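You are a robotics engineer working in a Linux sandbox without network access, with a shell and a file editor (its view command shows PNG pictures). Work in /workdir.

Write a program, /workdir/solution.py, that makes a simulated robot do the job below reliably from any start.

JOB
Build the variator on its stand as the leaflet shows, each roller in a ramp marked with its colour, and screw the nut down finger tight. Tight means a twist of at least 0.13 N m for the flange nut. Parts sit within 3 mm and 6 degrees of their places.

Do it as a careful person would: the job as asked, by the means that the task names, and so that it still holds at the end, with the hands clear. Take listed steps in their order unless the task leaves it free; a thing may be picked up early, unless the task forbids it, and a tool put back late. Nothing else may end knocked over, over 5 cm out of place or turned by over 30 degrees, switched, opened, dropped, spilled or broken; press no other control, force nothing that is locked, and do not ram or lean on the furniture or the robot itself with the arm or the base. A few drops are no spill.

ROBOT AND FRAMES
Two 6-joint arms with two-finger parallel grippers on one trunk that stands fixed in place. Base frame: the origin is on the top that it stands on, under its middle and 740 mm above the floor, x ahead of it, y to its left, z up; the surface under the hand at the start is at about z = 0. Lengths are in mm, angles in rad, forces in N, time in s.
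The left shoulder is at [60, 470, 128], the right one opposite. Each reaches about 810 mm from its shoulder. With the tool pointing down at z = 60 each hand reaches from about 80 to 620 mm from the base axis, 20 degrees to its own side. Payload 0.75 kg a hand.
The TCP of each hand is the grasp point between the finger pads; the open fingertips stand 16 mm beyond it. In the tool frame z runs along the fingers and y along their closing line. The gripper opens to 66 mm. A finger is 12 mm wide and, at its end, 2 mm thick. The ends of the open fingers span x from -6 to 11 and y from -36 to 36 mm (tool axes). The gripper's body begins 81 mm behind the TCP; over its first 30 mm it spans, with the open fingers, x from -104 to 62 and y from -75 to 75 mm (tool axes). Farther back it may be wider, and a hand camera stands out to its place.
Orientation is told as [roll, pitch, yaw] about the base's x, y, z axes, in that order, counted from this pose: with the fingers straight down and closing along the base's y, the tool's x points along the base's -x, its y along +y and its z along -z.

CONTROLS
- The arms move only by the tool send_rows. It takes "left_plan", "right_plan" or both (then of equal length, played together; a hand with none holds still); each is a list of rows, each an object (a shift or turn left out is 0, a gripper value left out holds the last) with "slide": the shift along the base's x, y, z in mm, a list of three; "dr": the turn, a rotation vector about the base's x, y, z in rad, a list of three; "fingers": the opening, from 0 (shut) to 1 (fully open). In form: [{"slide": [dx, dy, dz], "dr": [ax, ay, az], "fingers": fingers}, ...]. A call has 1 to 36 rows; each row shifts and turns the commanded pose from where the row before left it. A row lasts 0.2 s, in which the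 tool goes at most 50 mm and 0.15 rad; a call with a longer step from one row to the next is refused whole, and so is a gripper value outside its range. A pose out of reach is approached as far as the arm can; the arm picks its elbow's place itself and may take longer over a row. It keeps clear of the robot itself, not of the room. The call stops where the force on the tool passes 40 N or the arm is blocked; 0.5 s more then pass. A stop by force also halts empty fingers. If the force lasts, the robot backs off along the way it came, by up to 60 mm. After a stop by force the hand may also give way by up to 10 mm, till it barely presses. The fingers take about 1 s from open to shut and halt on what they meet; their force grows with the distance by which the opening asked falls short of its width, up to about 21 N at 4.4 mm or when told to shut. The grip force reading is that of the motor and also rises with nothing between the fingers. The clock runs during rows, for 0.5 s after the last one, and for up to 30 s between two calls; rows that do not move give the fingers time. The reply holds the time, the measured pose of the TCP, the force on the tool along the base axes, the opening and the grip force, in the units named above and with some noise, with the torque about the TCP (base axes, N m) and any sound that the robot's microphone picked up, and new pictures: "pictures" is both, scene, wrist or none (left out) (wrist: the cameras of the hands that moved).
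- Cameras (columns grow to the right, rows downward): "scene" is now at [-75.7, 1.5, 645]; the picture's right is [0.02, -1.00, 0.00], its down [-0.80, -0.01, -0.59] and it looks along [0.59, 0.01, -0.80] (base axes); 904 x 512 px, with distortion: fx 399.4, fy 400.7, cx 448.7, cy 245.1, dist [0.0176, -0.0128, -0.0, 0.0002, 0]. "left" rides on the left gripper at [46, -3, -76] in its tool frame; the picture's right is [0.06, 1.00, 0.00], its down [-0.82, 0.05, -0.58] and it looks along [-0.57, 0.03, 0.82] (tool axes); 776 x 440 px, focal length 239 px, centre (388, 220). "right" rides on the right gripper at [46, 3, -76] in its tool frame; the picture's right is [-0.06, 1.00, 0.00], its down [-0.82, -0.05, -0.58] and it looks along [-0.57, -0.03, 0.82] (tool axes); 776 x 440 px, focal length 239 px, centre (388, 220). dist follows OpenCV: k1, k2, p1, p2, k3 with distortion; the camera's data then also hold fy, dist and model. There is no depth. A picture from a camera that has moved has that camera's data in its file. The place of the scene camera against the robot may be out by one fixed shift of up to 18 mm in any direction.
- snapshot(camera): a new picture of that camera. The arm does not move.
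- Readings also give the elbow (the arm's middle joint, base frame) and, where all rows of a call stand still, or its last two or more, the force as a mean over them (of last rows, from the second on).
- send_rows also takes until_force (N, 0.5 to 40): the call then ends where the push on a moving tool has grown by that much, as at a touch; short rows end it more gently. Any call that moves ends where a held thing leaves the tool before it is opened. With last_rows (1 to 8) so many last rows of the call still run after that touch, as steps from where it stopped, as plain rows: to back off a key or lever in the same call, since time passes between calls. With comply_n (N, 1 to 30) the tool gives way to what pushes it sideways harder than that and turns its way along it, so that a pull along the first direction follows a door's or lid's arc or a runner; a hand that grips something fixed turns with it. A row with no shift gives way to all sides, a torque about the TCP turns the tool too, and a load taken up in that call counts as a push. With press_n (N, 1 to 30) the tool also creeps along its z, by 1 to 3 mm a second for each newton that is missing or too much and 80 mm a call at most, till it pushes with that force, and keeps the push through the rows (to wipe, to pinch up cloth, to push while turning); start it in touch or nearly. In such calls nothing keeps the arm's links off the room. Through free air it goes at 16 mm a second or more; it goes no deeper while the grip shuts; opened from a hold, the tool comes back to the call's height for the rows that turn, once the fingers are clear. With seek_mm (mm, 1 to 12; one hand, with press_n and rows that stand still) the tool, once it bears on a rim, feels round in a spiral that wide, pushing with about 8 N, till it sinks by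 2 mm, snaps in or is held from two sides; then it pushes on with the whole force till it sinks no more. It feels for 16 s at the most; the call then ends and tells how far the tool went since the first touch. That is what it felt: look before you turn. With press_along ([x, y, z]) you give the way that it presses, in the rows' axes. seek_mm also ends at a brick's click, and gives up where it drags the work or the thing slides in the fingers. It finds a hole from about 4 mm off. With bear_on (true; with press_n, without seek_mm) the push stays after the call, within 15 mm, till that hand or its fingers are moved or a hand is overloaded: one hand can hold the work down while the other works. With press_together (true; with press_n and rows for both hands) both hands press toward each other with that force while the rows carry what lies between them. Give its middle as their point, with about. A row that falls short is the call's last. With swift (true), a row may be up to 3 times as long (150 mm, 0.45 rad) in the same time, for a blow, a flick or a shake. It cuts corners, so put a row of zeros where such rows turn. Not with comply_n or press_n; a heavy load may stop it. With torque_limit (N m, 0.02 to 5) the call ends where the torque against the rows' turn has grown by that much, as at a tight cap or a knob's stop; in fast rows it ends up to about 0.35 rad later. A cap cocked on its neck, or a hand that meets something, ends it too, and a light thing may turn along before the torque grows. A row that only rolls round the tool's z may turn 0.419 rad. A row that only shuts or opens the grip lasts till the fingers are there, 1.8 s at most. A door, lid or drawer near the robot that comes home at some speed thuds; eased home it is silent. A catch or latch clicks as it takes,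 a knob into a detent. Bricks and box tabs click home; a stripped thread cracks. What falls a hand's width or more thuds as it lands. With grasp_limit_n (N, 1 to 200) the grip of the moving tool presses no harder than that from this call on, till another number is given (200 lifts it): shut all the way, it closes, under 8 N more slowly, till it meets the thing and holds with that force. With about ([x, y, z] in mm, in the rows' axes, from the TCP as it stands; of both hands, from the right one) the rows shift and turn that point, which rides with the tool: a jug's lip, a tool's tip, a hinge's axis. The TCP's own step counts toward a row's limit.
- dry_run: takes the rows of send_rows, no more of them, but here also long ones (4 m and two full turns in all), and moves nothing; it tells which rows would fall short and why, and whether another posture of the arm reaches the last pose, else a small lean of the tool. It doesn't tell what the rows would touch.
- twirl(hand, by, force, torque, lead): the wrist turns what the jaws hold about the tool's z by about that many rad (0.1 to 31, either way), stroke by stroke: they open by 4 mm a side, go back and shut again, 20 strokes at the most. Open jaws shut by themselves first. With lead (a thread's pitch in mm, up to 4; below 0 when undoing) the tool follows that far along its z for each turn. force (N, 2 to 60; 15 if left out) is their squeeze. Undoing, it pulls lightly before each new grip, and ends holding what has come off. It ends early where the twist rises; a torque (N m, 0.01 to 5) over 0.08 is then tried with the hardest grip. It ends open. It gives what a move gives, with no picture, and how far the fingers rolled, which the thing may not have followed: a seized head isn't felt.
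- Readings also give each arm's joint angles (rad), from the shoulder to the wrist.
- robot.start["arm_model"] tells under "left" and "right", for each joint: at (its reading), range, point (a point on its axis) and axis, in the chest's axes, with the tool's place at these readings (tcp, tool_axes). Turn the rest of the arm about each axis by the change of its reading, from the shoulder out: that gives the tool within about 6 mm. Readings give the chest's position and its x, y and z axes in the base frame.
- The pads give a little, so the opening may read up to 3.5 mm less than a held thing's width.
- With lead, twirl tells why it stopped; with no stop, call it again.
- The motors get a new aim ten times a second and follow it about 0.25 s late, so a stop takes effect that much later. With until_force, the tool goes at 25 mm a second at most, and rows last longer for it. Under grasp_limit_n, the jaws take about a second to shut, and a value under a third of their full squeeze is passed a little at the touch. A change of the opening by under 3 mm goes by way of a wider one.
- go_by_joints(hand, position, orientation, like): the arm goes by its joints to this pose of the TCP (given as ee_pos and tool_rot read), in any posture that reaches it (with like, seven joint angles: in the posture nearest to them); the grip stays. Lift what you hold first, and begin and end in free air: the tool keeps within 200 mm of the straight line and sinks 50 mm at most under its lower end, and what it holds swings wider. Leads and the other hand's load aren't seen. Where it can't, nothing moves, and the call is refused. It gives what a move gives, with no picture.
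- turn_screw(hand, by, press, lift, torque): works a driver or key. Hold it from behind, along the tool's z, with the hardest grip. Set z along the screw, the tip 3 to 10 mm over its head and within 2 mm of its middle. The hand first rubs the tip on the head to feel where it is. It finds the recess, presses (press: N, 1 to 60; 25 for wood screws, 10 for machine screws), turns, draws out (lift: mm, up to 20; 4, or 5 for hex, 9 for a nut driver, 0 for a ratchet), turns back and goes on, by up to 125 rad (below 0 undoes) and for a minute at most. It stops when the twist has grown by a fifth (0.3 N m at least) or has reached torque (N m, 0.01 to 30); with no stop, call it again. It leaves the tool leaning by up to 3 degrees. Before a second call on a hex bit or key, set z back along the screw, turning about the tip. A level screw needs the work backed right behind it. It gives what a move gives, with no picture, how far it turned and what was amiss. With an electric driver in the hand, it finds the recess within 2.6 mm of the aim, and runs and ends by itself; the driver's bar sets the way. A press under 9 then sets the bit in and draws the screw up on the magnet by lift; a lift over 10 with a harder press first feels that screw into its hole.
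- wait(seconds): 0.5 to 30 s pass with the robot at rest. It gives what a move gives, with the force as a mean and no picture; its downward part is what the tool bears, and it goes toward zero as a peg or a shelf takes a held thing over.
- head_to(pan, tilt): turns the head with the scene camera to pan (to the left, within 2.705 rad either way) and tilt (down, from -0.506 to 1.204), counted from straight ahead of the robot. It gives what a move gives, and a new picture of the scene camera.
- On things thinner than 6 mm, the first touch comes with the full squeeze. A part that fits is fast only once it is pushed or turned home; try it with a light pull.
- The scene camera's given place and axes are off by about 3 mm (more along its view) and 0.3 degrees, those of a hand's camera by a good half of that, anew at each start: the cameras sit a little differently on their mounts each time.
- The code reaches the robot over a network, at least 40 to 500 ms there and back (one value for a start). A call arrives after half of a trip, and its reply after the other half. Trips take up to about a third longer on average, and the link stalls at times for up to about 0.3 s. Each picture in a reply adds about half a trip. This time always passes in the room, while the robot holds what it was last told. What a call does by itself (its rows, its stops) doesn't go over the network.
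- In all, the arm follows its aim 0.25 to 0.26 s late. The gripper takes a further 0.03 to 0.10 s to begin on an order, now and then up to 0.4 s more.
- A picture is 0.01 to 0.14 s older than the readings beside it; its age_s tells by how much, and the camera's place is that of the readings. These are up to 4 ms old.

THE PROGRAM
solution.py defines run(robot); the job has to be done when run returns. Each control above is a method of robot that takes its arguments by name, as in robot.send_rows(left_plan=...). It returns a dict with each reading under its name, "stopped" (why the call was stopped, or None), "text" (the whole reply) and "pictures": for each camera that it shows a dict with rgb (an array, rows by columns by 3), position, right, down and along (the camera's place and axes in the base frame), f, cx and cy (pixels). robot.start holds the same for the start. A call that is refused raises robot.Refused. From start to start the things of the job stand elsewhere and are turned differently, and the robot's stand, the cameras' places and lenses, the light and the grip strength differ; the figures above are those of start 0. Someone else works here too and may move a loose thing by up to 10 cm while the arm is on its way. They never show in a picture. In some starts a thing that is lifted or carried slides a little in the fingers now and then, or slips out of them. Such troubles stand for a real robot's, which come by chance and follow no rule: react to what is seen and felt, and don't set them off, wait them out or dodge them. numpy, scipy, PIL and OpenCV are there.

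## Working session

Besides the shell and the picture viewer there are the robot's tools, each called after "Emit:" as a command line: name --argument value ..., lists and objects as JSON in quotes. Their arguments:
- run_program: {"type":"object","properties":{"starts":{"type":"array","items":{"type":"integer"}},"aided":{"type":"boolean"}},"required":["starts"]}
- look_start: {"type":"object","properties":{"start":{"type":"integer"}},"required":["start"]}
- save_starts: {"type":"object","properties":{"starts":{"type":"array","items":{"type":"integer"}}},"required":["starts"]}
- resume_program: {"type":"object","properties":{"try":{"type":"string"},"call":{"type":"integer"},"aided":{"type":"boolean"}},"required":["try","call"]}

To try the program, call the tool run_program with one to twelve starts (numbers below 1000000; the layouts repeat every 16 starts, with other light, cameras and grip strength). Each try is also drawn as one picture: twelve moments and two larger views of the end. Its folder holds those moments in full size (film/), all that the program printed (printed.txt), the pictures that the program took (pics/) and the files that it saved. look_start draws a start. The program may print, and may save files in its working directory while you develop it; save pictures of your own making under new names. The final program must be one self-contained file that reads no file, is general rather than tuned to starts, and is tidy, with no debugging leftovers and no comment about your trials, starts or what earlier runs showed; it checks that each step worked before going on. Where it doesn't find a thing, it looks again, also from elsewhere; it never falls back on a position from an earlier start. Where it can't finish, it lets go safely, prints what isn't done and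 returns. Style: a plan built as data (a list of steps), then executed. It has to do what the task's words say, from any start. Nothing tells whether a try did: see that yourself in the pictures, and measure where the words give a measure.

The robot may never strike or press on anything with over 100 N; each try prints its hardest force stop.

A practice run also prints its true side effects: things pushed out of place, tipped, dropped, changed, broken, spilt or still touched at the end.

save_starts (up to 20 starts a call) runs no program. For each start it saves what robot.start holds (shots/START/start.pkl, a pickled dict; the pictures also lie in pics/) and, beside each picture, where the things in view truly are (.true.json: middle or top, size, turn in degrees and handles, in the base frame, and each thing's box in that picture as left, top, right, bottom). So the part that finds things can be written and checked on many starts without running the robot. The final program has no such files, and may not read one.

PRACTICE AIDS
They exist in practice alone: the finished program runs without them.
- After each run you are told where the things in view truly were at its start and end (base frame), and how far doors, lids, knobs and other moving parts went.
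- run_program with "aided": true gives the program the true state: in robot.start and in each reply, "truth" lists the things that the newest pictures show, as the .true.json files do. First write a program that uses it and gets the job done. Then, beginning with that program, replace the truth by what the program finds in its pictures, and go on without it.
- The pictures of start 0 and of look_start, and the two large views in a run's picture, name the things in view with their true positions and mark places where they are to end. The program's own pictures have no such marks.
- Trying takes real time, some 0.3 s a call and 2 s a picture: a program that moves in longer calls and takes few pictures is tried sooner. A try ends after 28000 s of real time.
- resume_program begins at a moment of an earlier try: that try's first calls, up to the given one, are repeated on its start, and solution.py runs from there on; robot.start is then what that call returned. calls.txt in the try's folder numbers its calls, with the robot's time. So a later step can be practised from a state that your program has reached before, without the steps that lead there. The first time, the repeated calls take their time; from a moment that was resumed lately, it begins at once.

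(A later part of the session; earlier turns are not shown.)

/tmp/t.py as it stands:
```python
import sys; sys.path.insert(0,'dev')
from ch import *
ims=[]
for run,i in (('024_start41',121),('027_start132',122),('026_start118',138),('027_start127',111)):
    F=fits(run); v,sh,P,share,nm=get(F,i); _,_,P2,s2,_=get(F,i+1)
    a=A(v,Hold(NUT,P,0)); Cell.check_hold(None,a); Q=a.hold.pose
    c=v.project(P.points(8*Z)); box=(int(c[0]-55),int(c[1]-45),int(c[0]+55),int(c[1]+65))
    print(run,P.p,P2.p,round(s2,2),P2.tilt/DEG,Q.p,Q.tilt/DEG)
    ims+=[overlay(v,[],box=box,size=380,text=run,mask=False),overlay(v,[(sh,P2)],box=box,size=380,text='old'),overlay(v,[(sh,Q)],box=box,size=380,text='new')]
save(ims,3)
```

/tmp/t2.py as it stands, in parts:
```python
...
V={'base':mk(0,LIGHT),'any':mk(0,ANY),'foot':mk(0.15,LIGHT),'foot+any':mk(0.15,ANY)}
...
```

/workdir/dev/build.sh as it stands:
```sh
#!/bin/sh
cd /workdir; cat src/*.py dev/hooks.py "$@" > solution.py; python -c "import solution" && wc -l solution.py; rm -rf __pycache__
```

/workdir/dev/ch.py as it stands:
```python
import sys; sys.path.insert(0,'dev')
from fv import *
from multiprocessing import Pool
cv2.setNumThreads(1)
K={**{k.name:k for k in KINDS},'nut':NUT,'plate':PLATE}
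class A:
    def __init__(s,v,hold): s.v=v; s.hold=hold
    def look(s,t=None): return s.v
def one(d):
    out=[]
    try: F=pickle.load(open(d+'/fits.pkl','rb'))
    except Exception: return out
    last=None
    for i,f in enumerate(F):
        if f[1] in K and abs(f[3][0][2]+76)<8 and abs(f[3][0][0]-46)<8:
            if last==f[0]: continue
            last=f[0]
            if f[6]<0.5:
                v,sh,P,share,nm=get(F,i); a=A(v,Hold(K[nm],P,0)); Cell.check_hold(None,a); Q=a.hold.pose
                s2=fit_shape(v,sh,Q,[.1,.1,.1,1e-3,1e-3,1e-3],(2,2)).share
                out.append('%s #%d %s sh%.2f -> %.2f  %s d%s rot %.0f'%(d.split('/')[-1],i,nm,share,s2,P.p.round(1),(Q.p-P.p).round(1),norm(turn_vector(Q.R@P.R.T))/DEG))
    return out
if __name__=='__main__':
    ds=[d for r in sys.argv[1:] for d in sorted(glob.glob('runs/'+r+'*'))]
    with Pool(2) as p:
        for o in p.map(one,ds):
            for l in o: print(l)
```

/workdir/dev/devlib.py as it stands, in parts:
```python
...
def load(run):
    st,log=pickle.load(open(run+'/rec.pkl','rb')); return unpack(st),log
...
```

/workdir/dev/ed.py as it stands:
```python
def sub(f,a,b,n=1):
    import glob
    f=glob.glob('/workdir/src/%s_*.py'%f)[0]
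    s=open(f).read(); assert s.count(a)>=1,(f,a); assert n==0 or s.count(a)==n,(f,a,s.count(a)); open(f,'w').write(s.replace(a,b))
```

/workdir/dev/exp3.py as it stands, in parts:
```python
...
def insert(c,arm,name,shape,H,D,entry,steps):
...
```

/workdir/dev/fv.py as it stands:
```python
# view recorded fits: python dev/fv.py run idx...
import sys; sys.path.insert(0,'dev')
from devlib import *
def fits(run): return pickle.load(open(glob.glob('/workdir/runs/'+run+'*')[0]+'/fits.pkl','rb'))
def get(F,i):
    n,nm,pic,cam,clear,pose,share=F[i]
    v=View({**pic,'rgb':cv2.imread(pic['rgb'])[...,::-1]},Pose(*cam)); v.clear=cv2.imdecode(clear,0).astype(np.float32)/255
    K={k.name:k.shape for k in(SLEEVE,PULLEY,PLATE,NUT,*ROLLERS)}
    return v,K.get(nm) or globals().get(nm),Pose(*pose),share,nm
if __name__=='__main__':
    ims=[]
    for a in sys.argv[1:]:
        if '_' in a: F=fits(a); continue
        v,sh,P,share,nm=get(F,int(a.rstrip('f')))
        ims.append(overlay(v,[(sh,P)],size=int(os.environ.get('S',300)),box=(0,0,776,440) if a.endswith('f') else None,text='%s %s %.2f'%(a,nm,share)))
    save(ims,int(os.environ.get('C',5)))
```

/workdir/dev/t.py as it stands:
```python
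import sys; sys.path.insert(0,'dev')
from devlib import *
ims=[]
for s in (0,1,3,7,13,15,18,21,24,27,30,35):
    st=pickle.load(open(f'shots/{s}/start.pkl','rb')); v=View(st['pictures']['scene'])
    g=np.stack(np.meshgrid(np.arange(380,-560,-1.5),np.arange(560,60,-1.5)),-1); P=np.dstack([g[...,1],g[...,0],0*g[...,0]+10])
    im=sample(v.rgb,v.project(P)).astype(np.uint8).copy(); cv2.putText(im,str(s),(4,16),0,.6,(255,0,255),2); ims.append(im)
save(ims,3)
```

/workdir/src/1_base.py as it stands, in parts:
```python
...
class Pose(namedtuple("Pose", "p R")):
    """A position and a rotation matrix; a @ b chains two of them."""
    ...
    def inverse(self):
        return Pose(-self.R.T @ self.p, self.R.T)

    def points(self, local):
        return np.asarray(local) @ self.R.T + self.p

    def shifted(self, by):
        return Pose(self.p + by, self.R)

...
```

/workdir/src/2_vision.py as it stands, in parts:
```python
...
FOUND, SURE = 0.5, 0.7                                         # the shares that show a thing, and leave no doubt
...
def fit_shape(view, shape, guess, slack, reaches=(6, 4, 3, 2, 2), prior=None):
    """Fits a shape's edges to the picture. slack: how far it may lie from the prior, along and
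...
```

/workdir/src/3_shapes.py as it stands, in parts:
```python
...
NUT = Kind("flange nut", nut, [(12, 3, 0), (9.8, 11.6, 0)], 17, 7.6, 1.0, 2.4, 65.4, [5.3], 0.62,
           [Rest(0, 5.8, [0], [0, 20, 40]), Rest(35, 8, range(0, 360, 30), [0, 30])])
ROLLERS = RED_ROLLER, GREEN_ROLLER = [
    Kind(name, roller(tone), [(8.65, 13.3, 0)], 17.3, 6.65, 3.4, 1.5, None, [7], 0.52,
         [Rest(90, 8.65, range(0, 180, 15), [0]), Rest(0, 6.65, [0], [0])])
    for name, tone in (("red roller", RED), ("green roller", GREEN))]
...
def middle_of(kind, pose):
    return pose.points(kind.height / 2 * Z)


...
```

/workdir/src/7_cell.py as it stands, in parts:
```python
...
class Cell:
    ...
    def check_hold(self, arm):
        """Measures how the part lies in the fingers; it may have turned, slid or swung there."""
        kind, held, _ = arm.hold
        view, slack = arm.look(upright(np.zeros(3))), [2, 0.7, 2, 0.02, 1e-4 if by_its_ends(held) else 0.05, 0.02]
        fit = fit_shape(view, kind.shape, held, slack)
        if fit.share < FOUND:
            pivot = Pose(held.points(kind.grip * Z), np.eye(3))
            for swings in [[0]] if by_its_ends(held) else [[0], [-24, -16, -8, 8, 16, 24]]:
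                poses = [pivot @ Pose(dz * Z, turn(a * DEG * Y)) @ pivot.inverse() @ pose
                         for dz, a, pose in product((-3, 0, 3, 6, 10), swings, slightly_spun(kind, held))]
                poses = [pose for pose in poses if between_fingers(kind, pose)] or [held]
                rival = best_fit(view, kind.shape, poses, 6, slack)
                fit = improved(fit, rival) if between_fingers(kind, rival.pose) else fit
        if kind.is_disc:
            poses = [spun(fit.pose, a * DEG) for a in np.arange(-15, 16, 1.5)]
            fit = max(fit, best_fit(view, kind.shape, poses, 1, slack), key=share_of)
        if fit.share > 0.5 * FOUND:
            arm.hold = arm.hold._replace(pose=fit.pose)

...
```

View /workdir/v/a.png

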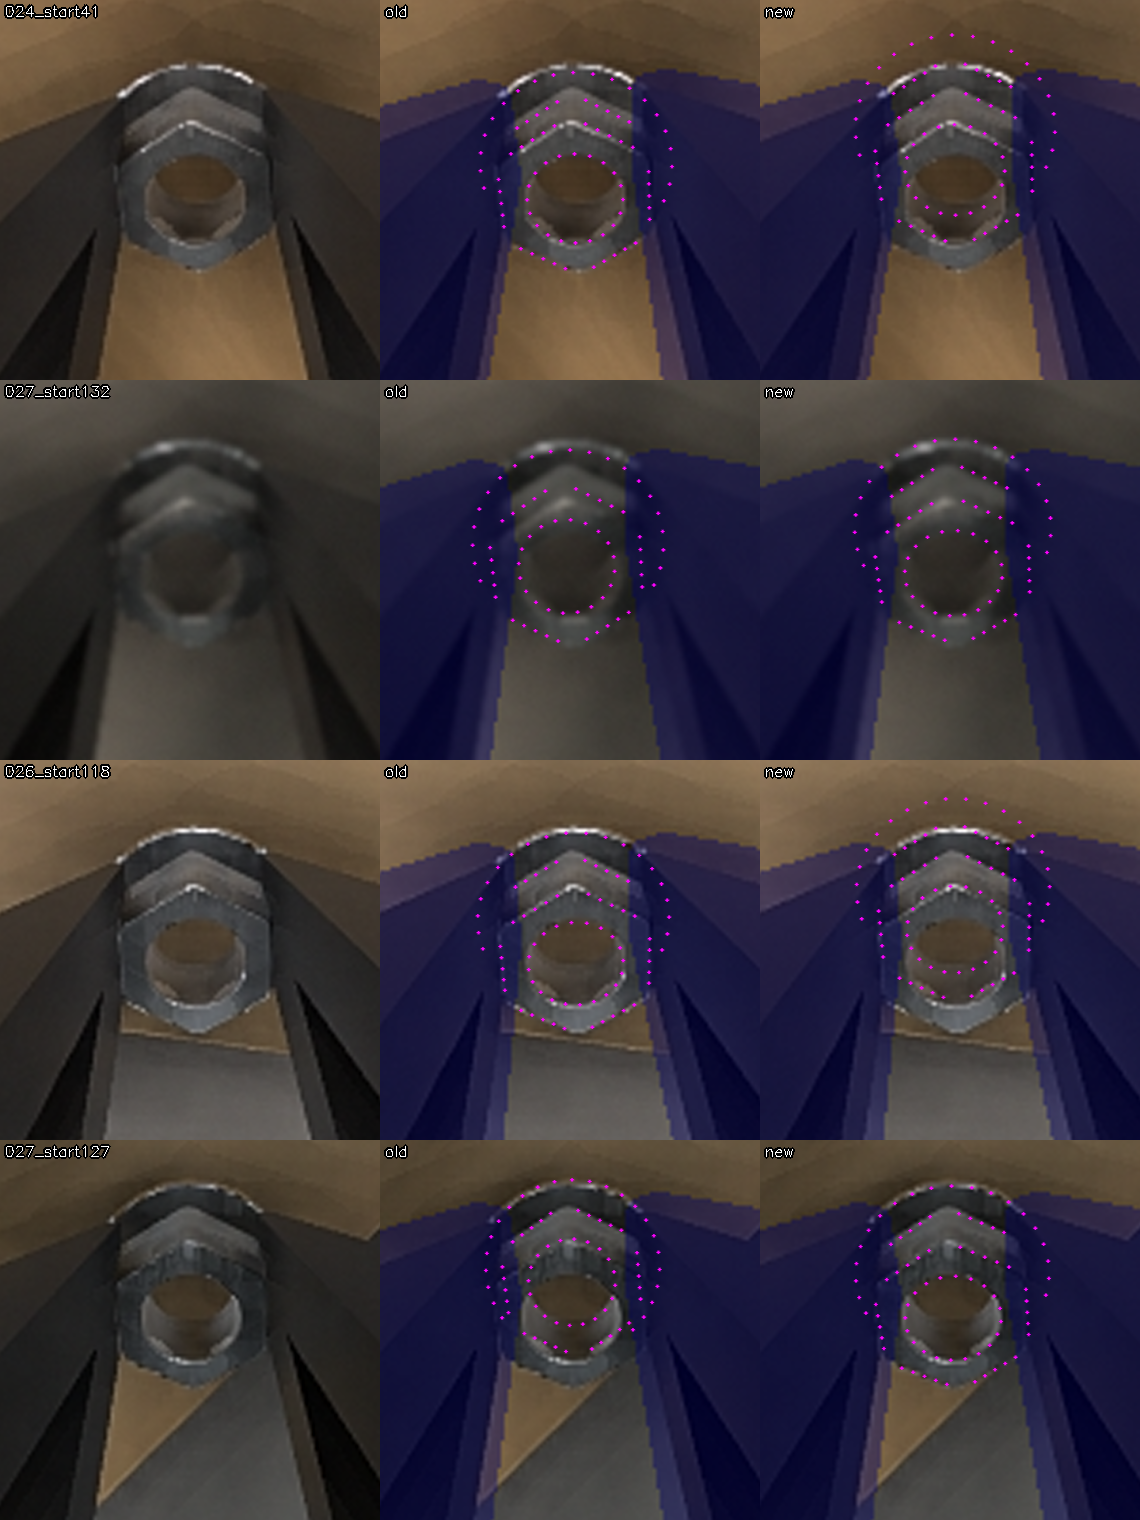

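```bash
cd /workdir && python - <<'E'
import sys; sys.path.insert(0,'dev')
from ed import sub
sub(7,'''        fit = fit_shape(view, kind.shape, held, slack)
        if fit.share < FOUND:
''','''        fit = fit_shape(view, kind.shape, held, slack)
        if fit.share < (FOUND if kind in ROLLERS else SURE):
''')
sub(7,'''        if fit.share < (FOUND if kind in ROLLERS else SURE):
''','''        if fit.share < (FOUND if kind in ROLLERS else SURE):   # a held roller never shows all its edges
''')
E
python /tmp/t.py; sed -i "s/f\[6\]<0.5/f[6]<0.8 and 'roller' not in f[1]/; s/^                out.append(/                if norm(Q.p-P.p)>1.5 or norm(turn_vector(Q.R@P.R.T))>3*DEG or s2<0.55: out.append(/" dev/ch.py;  timeout 550 python dev/ch.py 023 024 025 026 027 | cut -c1-120
```

```text
024_start41 [ 2.17 -0.1  21.41] [-2.88 -0.29 22.29] 0.78 174.1048313579199 [-0.57 -0.13 20.26] 179.82624939547884
027_start132 [ 1.5   0.24 22.68] [-2.85 -0.56 21.14] 0.53 165.27550196459683 [ 0.17  0.19 19.7 ] 179.81154365946682
026_start118 [ 2.   -0.06 22.95] [-1.49 -0.24 21.81] 0.82 179.03099568590426 [-1.68 -0.51 22.06] 179.3994545375787
027_start127 [ 0.13  0.04 20.65] [-4.77 -0.11 31.69] 0.7 164.21898145206634 [-0.4  -0.01 20.65] 178.79080616009435
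023_start37 #23 sleeve sh0.36 -> 0.96  [ 2.9 -0.1 38.4] d[-1.8  0.1 -1.9] rot 1
023_start38 #121 nut sh0.76 -> 0.76  [ 0.8 -0.  21.9] d[ 1.4 -0.2 -2.1] rot 1
023_start38 #123 nut sh0.71 -> 0.90  [ 0.6  0.  22.5] d[ 1.5 -0.1 -2.5] rot 1
023_start45 #99 plate sh0.52 -> 0.73  [ 3.6 -0.2 30. ] d[-0. -0.  0.] rot 5
023_start63 #101 plate sh0.47 -> 0.70  [ 7.2 -0.  32.4] d[0. 0. 0.] rot 5
024_start100 #87 plate sh0.47 -> 0.71  [ 4.  -0.1 30.3] d[-0.1  0.2  0.1] rot 12
024_start100 #109 nut sh0.76 -> 0.71  [-0.  -0.5 20.4] d[ 1.1  0.5 -2.1] rot 1
024_start102 #130 nut sh0.73 -> 0.83  [ 0.7  0.  22.6] d[ 1.7 -0.2 -2.5] rot 1
024_start102 #132 nut sh0.78 -> 0.82  [ 0.4 -0.  23.8] d[ 1.  -0.  -1.2] rot 1
024_start106 #17 sleeve sh0.44 -> 0.82  [ 3.1 -0.2 35.9] d[-0.6  0.2  1.4] rot 2
024_start110 #29 sleeve sh0.47 -> 0.49  [ 4.4 -0.1 38.9] d[0.1 0.  0.4] rot 0
024_start112 #130 nut sh0.64 -> 0.82  [-0.5 -0.2 21.4] d[ 1.6  0.1 -2.4] rot 1
024_start41 #121 nut sh0.45 -> 0.92  [ 2.2 -0.1 21.4] d[-2.7 -0.  -1.1] rot 1
025_start120 #110 plate sh0.51 -> 0.78  [ 3.1 -0.1 32.2] d[-0.   0.1  0.8] rot 5
026_start118 #138 nut sh0.38 -> 0.77  [ 2.  -0.1 23. ] d[-3.7 -0.4 -0.9] rot 0
026_start120 #28 pulley sh0.41 -> 0.94  [ 1.2  0.  39.7] d[ 1.2 -0.   2. ] rot 3
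026_start120 #37 pulley sh0.17 -> 0.91  [ 3.5  0.2 35.6] d[ 1.6 -0.9  7.2] rot 11
026_start120 #41 pulley sh0.12 -> 0.89  [ 3.1 -0.1 35.1] d[3.  0.2 6.4] rot 12
026_start120 #44 pulley sh0.13 -> 0.93  [ 3.6 -0.2 36.2] d[2.7 0.3 5.1] rot 12
027_start121 #130 nut sh0.78 -> 0.84  [ 0.7 -0.1 23.8] d[ 1.6  0.  -2.5] rot 1
027_start122 #22 sleeve sh0.35 -> 0.93  [ 4.1  0.4 39.9] d[-1.8 -0.2 -1.7] rot 1
027_start125 #121 nut sh0.67 -> 0.80  [-0.3 -0.3 22.7] d[ 1.8  0.4 -2.7] rot 1
027_start126 #30 sleeve sh0.49 -> 0.51  [ 3.2 -0.1 39.3] d[ 0.1 -0.   0.2] rot 0
027_start128 #130 nut sh0.78 -> 0.87  [ 0.5 -0.1 23.5] d[ 1.6  0.  -2.6] rot 0
027_start131 #129 nut sh0.68 -> 0.82  [-0.2  0.  22. ] d[ 1.8  0.2 -2.6] rot 0
027_start132 #20 sleeve sh0.53 -> 0.53  [ 3.6  0.1 37.8] d[ 0.1 -0.  -0. ] rot 0
027_start132 #122 nut sh0.26 -> 0.59  [ 1.5  0.2 22.7] d[-1.3 -0.  -3. ] rot 0
```

```bash
cd /workdir && cat > /tmp/t4.py <<'E'
import sys; sys.path.insert(0,'dev'); sys.path.insert(0,'/tmp')
from t2 import *
def one(d):
    out=[]
    try: F=pickle.load(open(d+'/fits.pkl','rb')); st,log=pickle.load(open(d+'/rec.pkl','rb'))
    except Exception: return out
    last=None; pre=None
    for i,f in enumerate(F):
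        inhand=abs(f[3][0][2]+76)<8 and abs(f[3][0][0]-46)<8
        if f[1] in('nut','flange nut') and not inhand and f[5][0][2]<30: pre=Pose(*f[3]).inverse()@Pose(*f[5])
        if f[1] in('nut','flange nut') and inhand and last!=f[0]:
            last=f[0]; cp=[g for g in F if g[0]==f[0] and g[1]=='covered_pulley']
            tr=log[f[0]-1][2].get('truth') or []
            tn=[t for t in tr if 'nut' in t['name']]; tp=[t for t in tr if 'plate' in t['name']]
            if not(cp and tn and tp and pre): continue
            g=cp[-1]; tool=Pose(*g[3])@Pose(*f[3]).inverse()
            true=tool.inverse().points(np.array(tn[0]['centre'])-tp[0]['centre']+Pose(*g[5]).points(10.25*Z))
            v,sh,P,share,nm=get(F,i); G=Pose(*f[3])@pre; G=G.shifted(-G.points(7.6*Z)[1]*Y)
            r=[middle_of(NUT,G)]
            for s in('base','foot+any'):
                for dz in(2,0.3):
                    r.append(middle_of(NUT,fit_shape(v,V[s],G,[2,.7,dz,.02,.05,.02]).pose))
            out.append((d[5:],i,true,np.array(r)-true))
    return out
if __name__=='__main__':
    ds=[d for r in ('02',) for d in sorted(glob.glob('runs/'+r+'*'))]
    with Pool(2) as p: R=sum(p.map(one,ds),[])
    E=np.array([r[3] for r in R]); print(len(R)); print('true',np.percentile([r[2] for r in R],[10,50,90],axis=0))
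    for k,n in enumerate(['prior','base','base tight','new','new tight']): print(n,'x',np.percentile(E[:,k,0],[5,25,50,75,95]),'z',np.percentile(E[:,k,2],[5,25,50,75,95]))
E
timeout 550 python /tmp/t4.py
```

```text
34
true [[-0.06 -0.88 14.02]
 [ 0.83 -0.07 15.34]
 [ 2.3   0.49 16.45]]
prior x [-0.96 -0.51  0.02  0.42  1.17] z [-1.08 -0.37  0.09  0.55  2.06]
base x [-1.61 -1.2  -0.5  -0.1   1.18] z [-1.12 -0.12  0.49  1.21  1.92]
base tight x [-1.51 -0.77 -0.33 -0.04  1.31] z [-1.05 -0.37  0.11  0.56  2.05]
new x [-0.75 -0.25  0.03  0.52  1.8 ] z [-1.11 -0.7  -0.43  0.06  0.99]
new tight x [-0.88 -0.47 -0.18  0.32  2.01] z [-1.09 -0.39  0.07  0.53  2.04]
```

```bash
cd /workdir && sh dev/build.sh
```

```text
1994 solution.py
```

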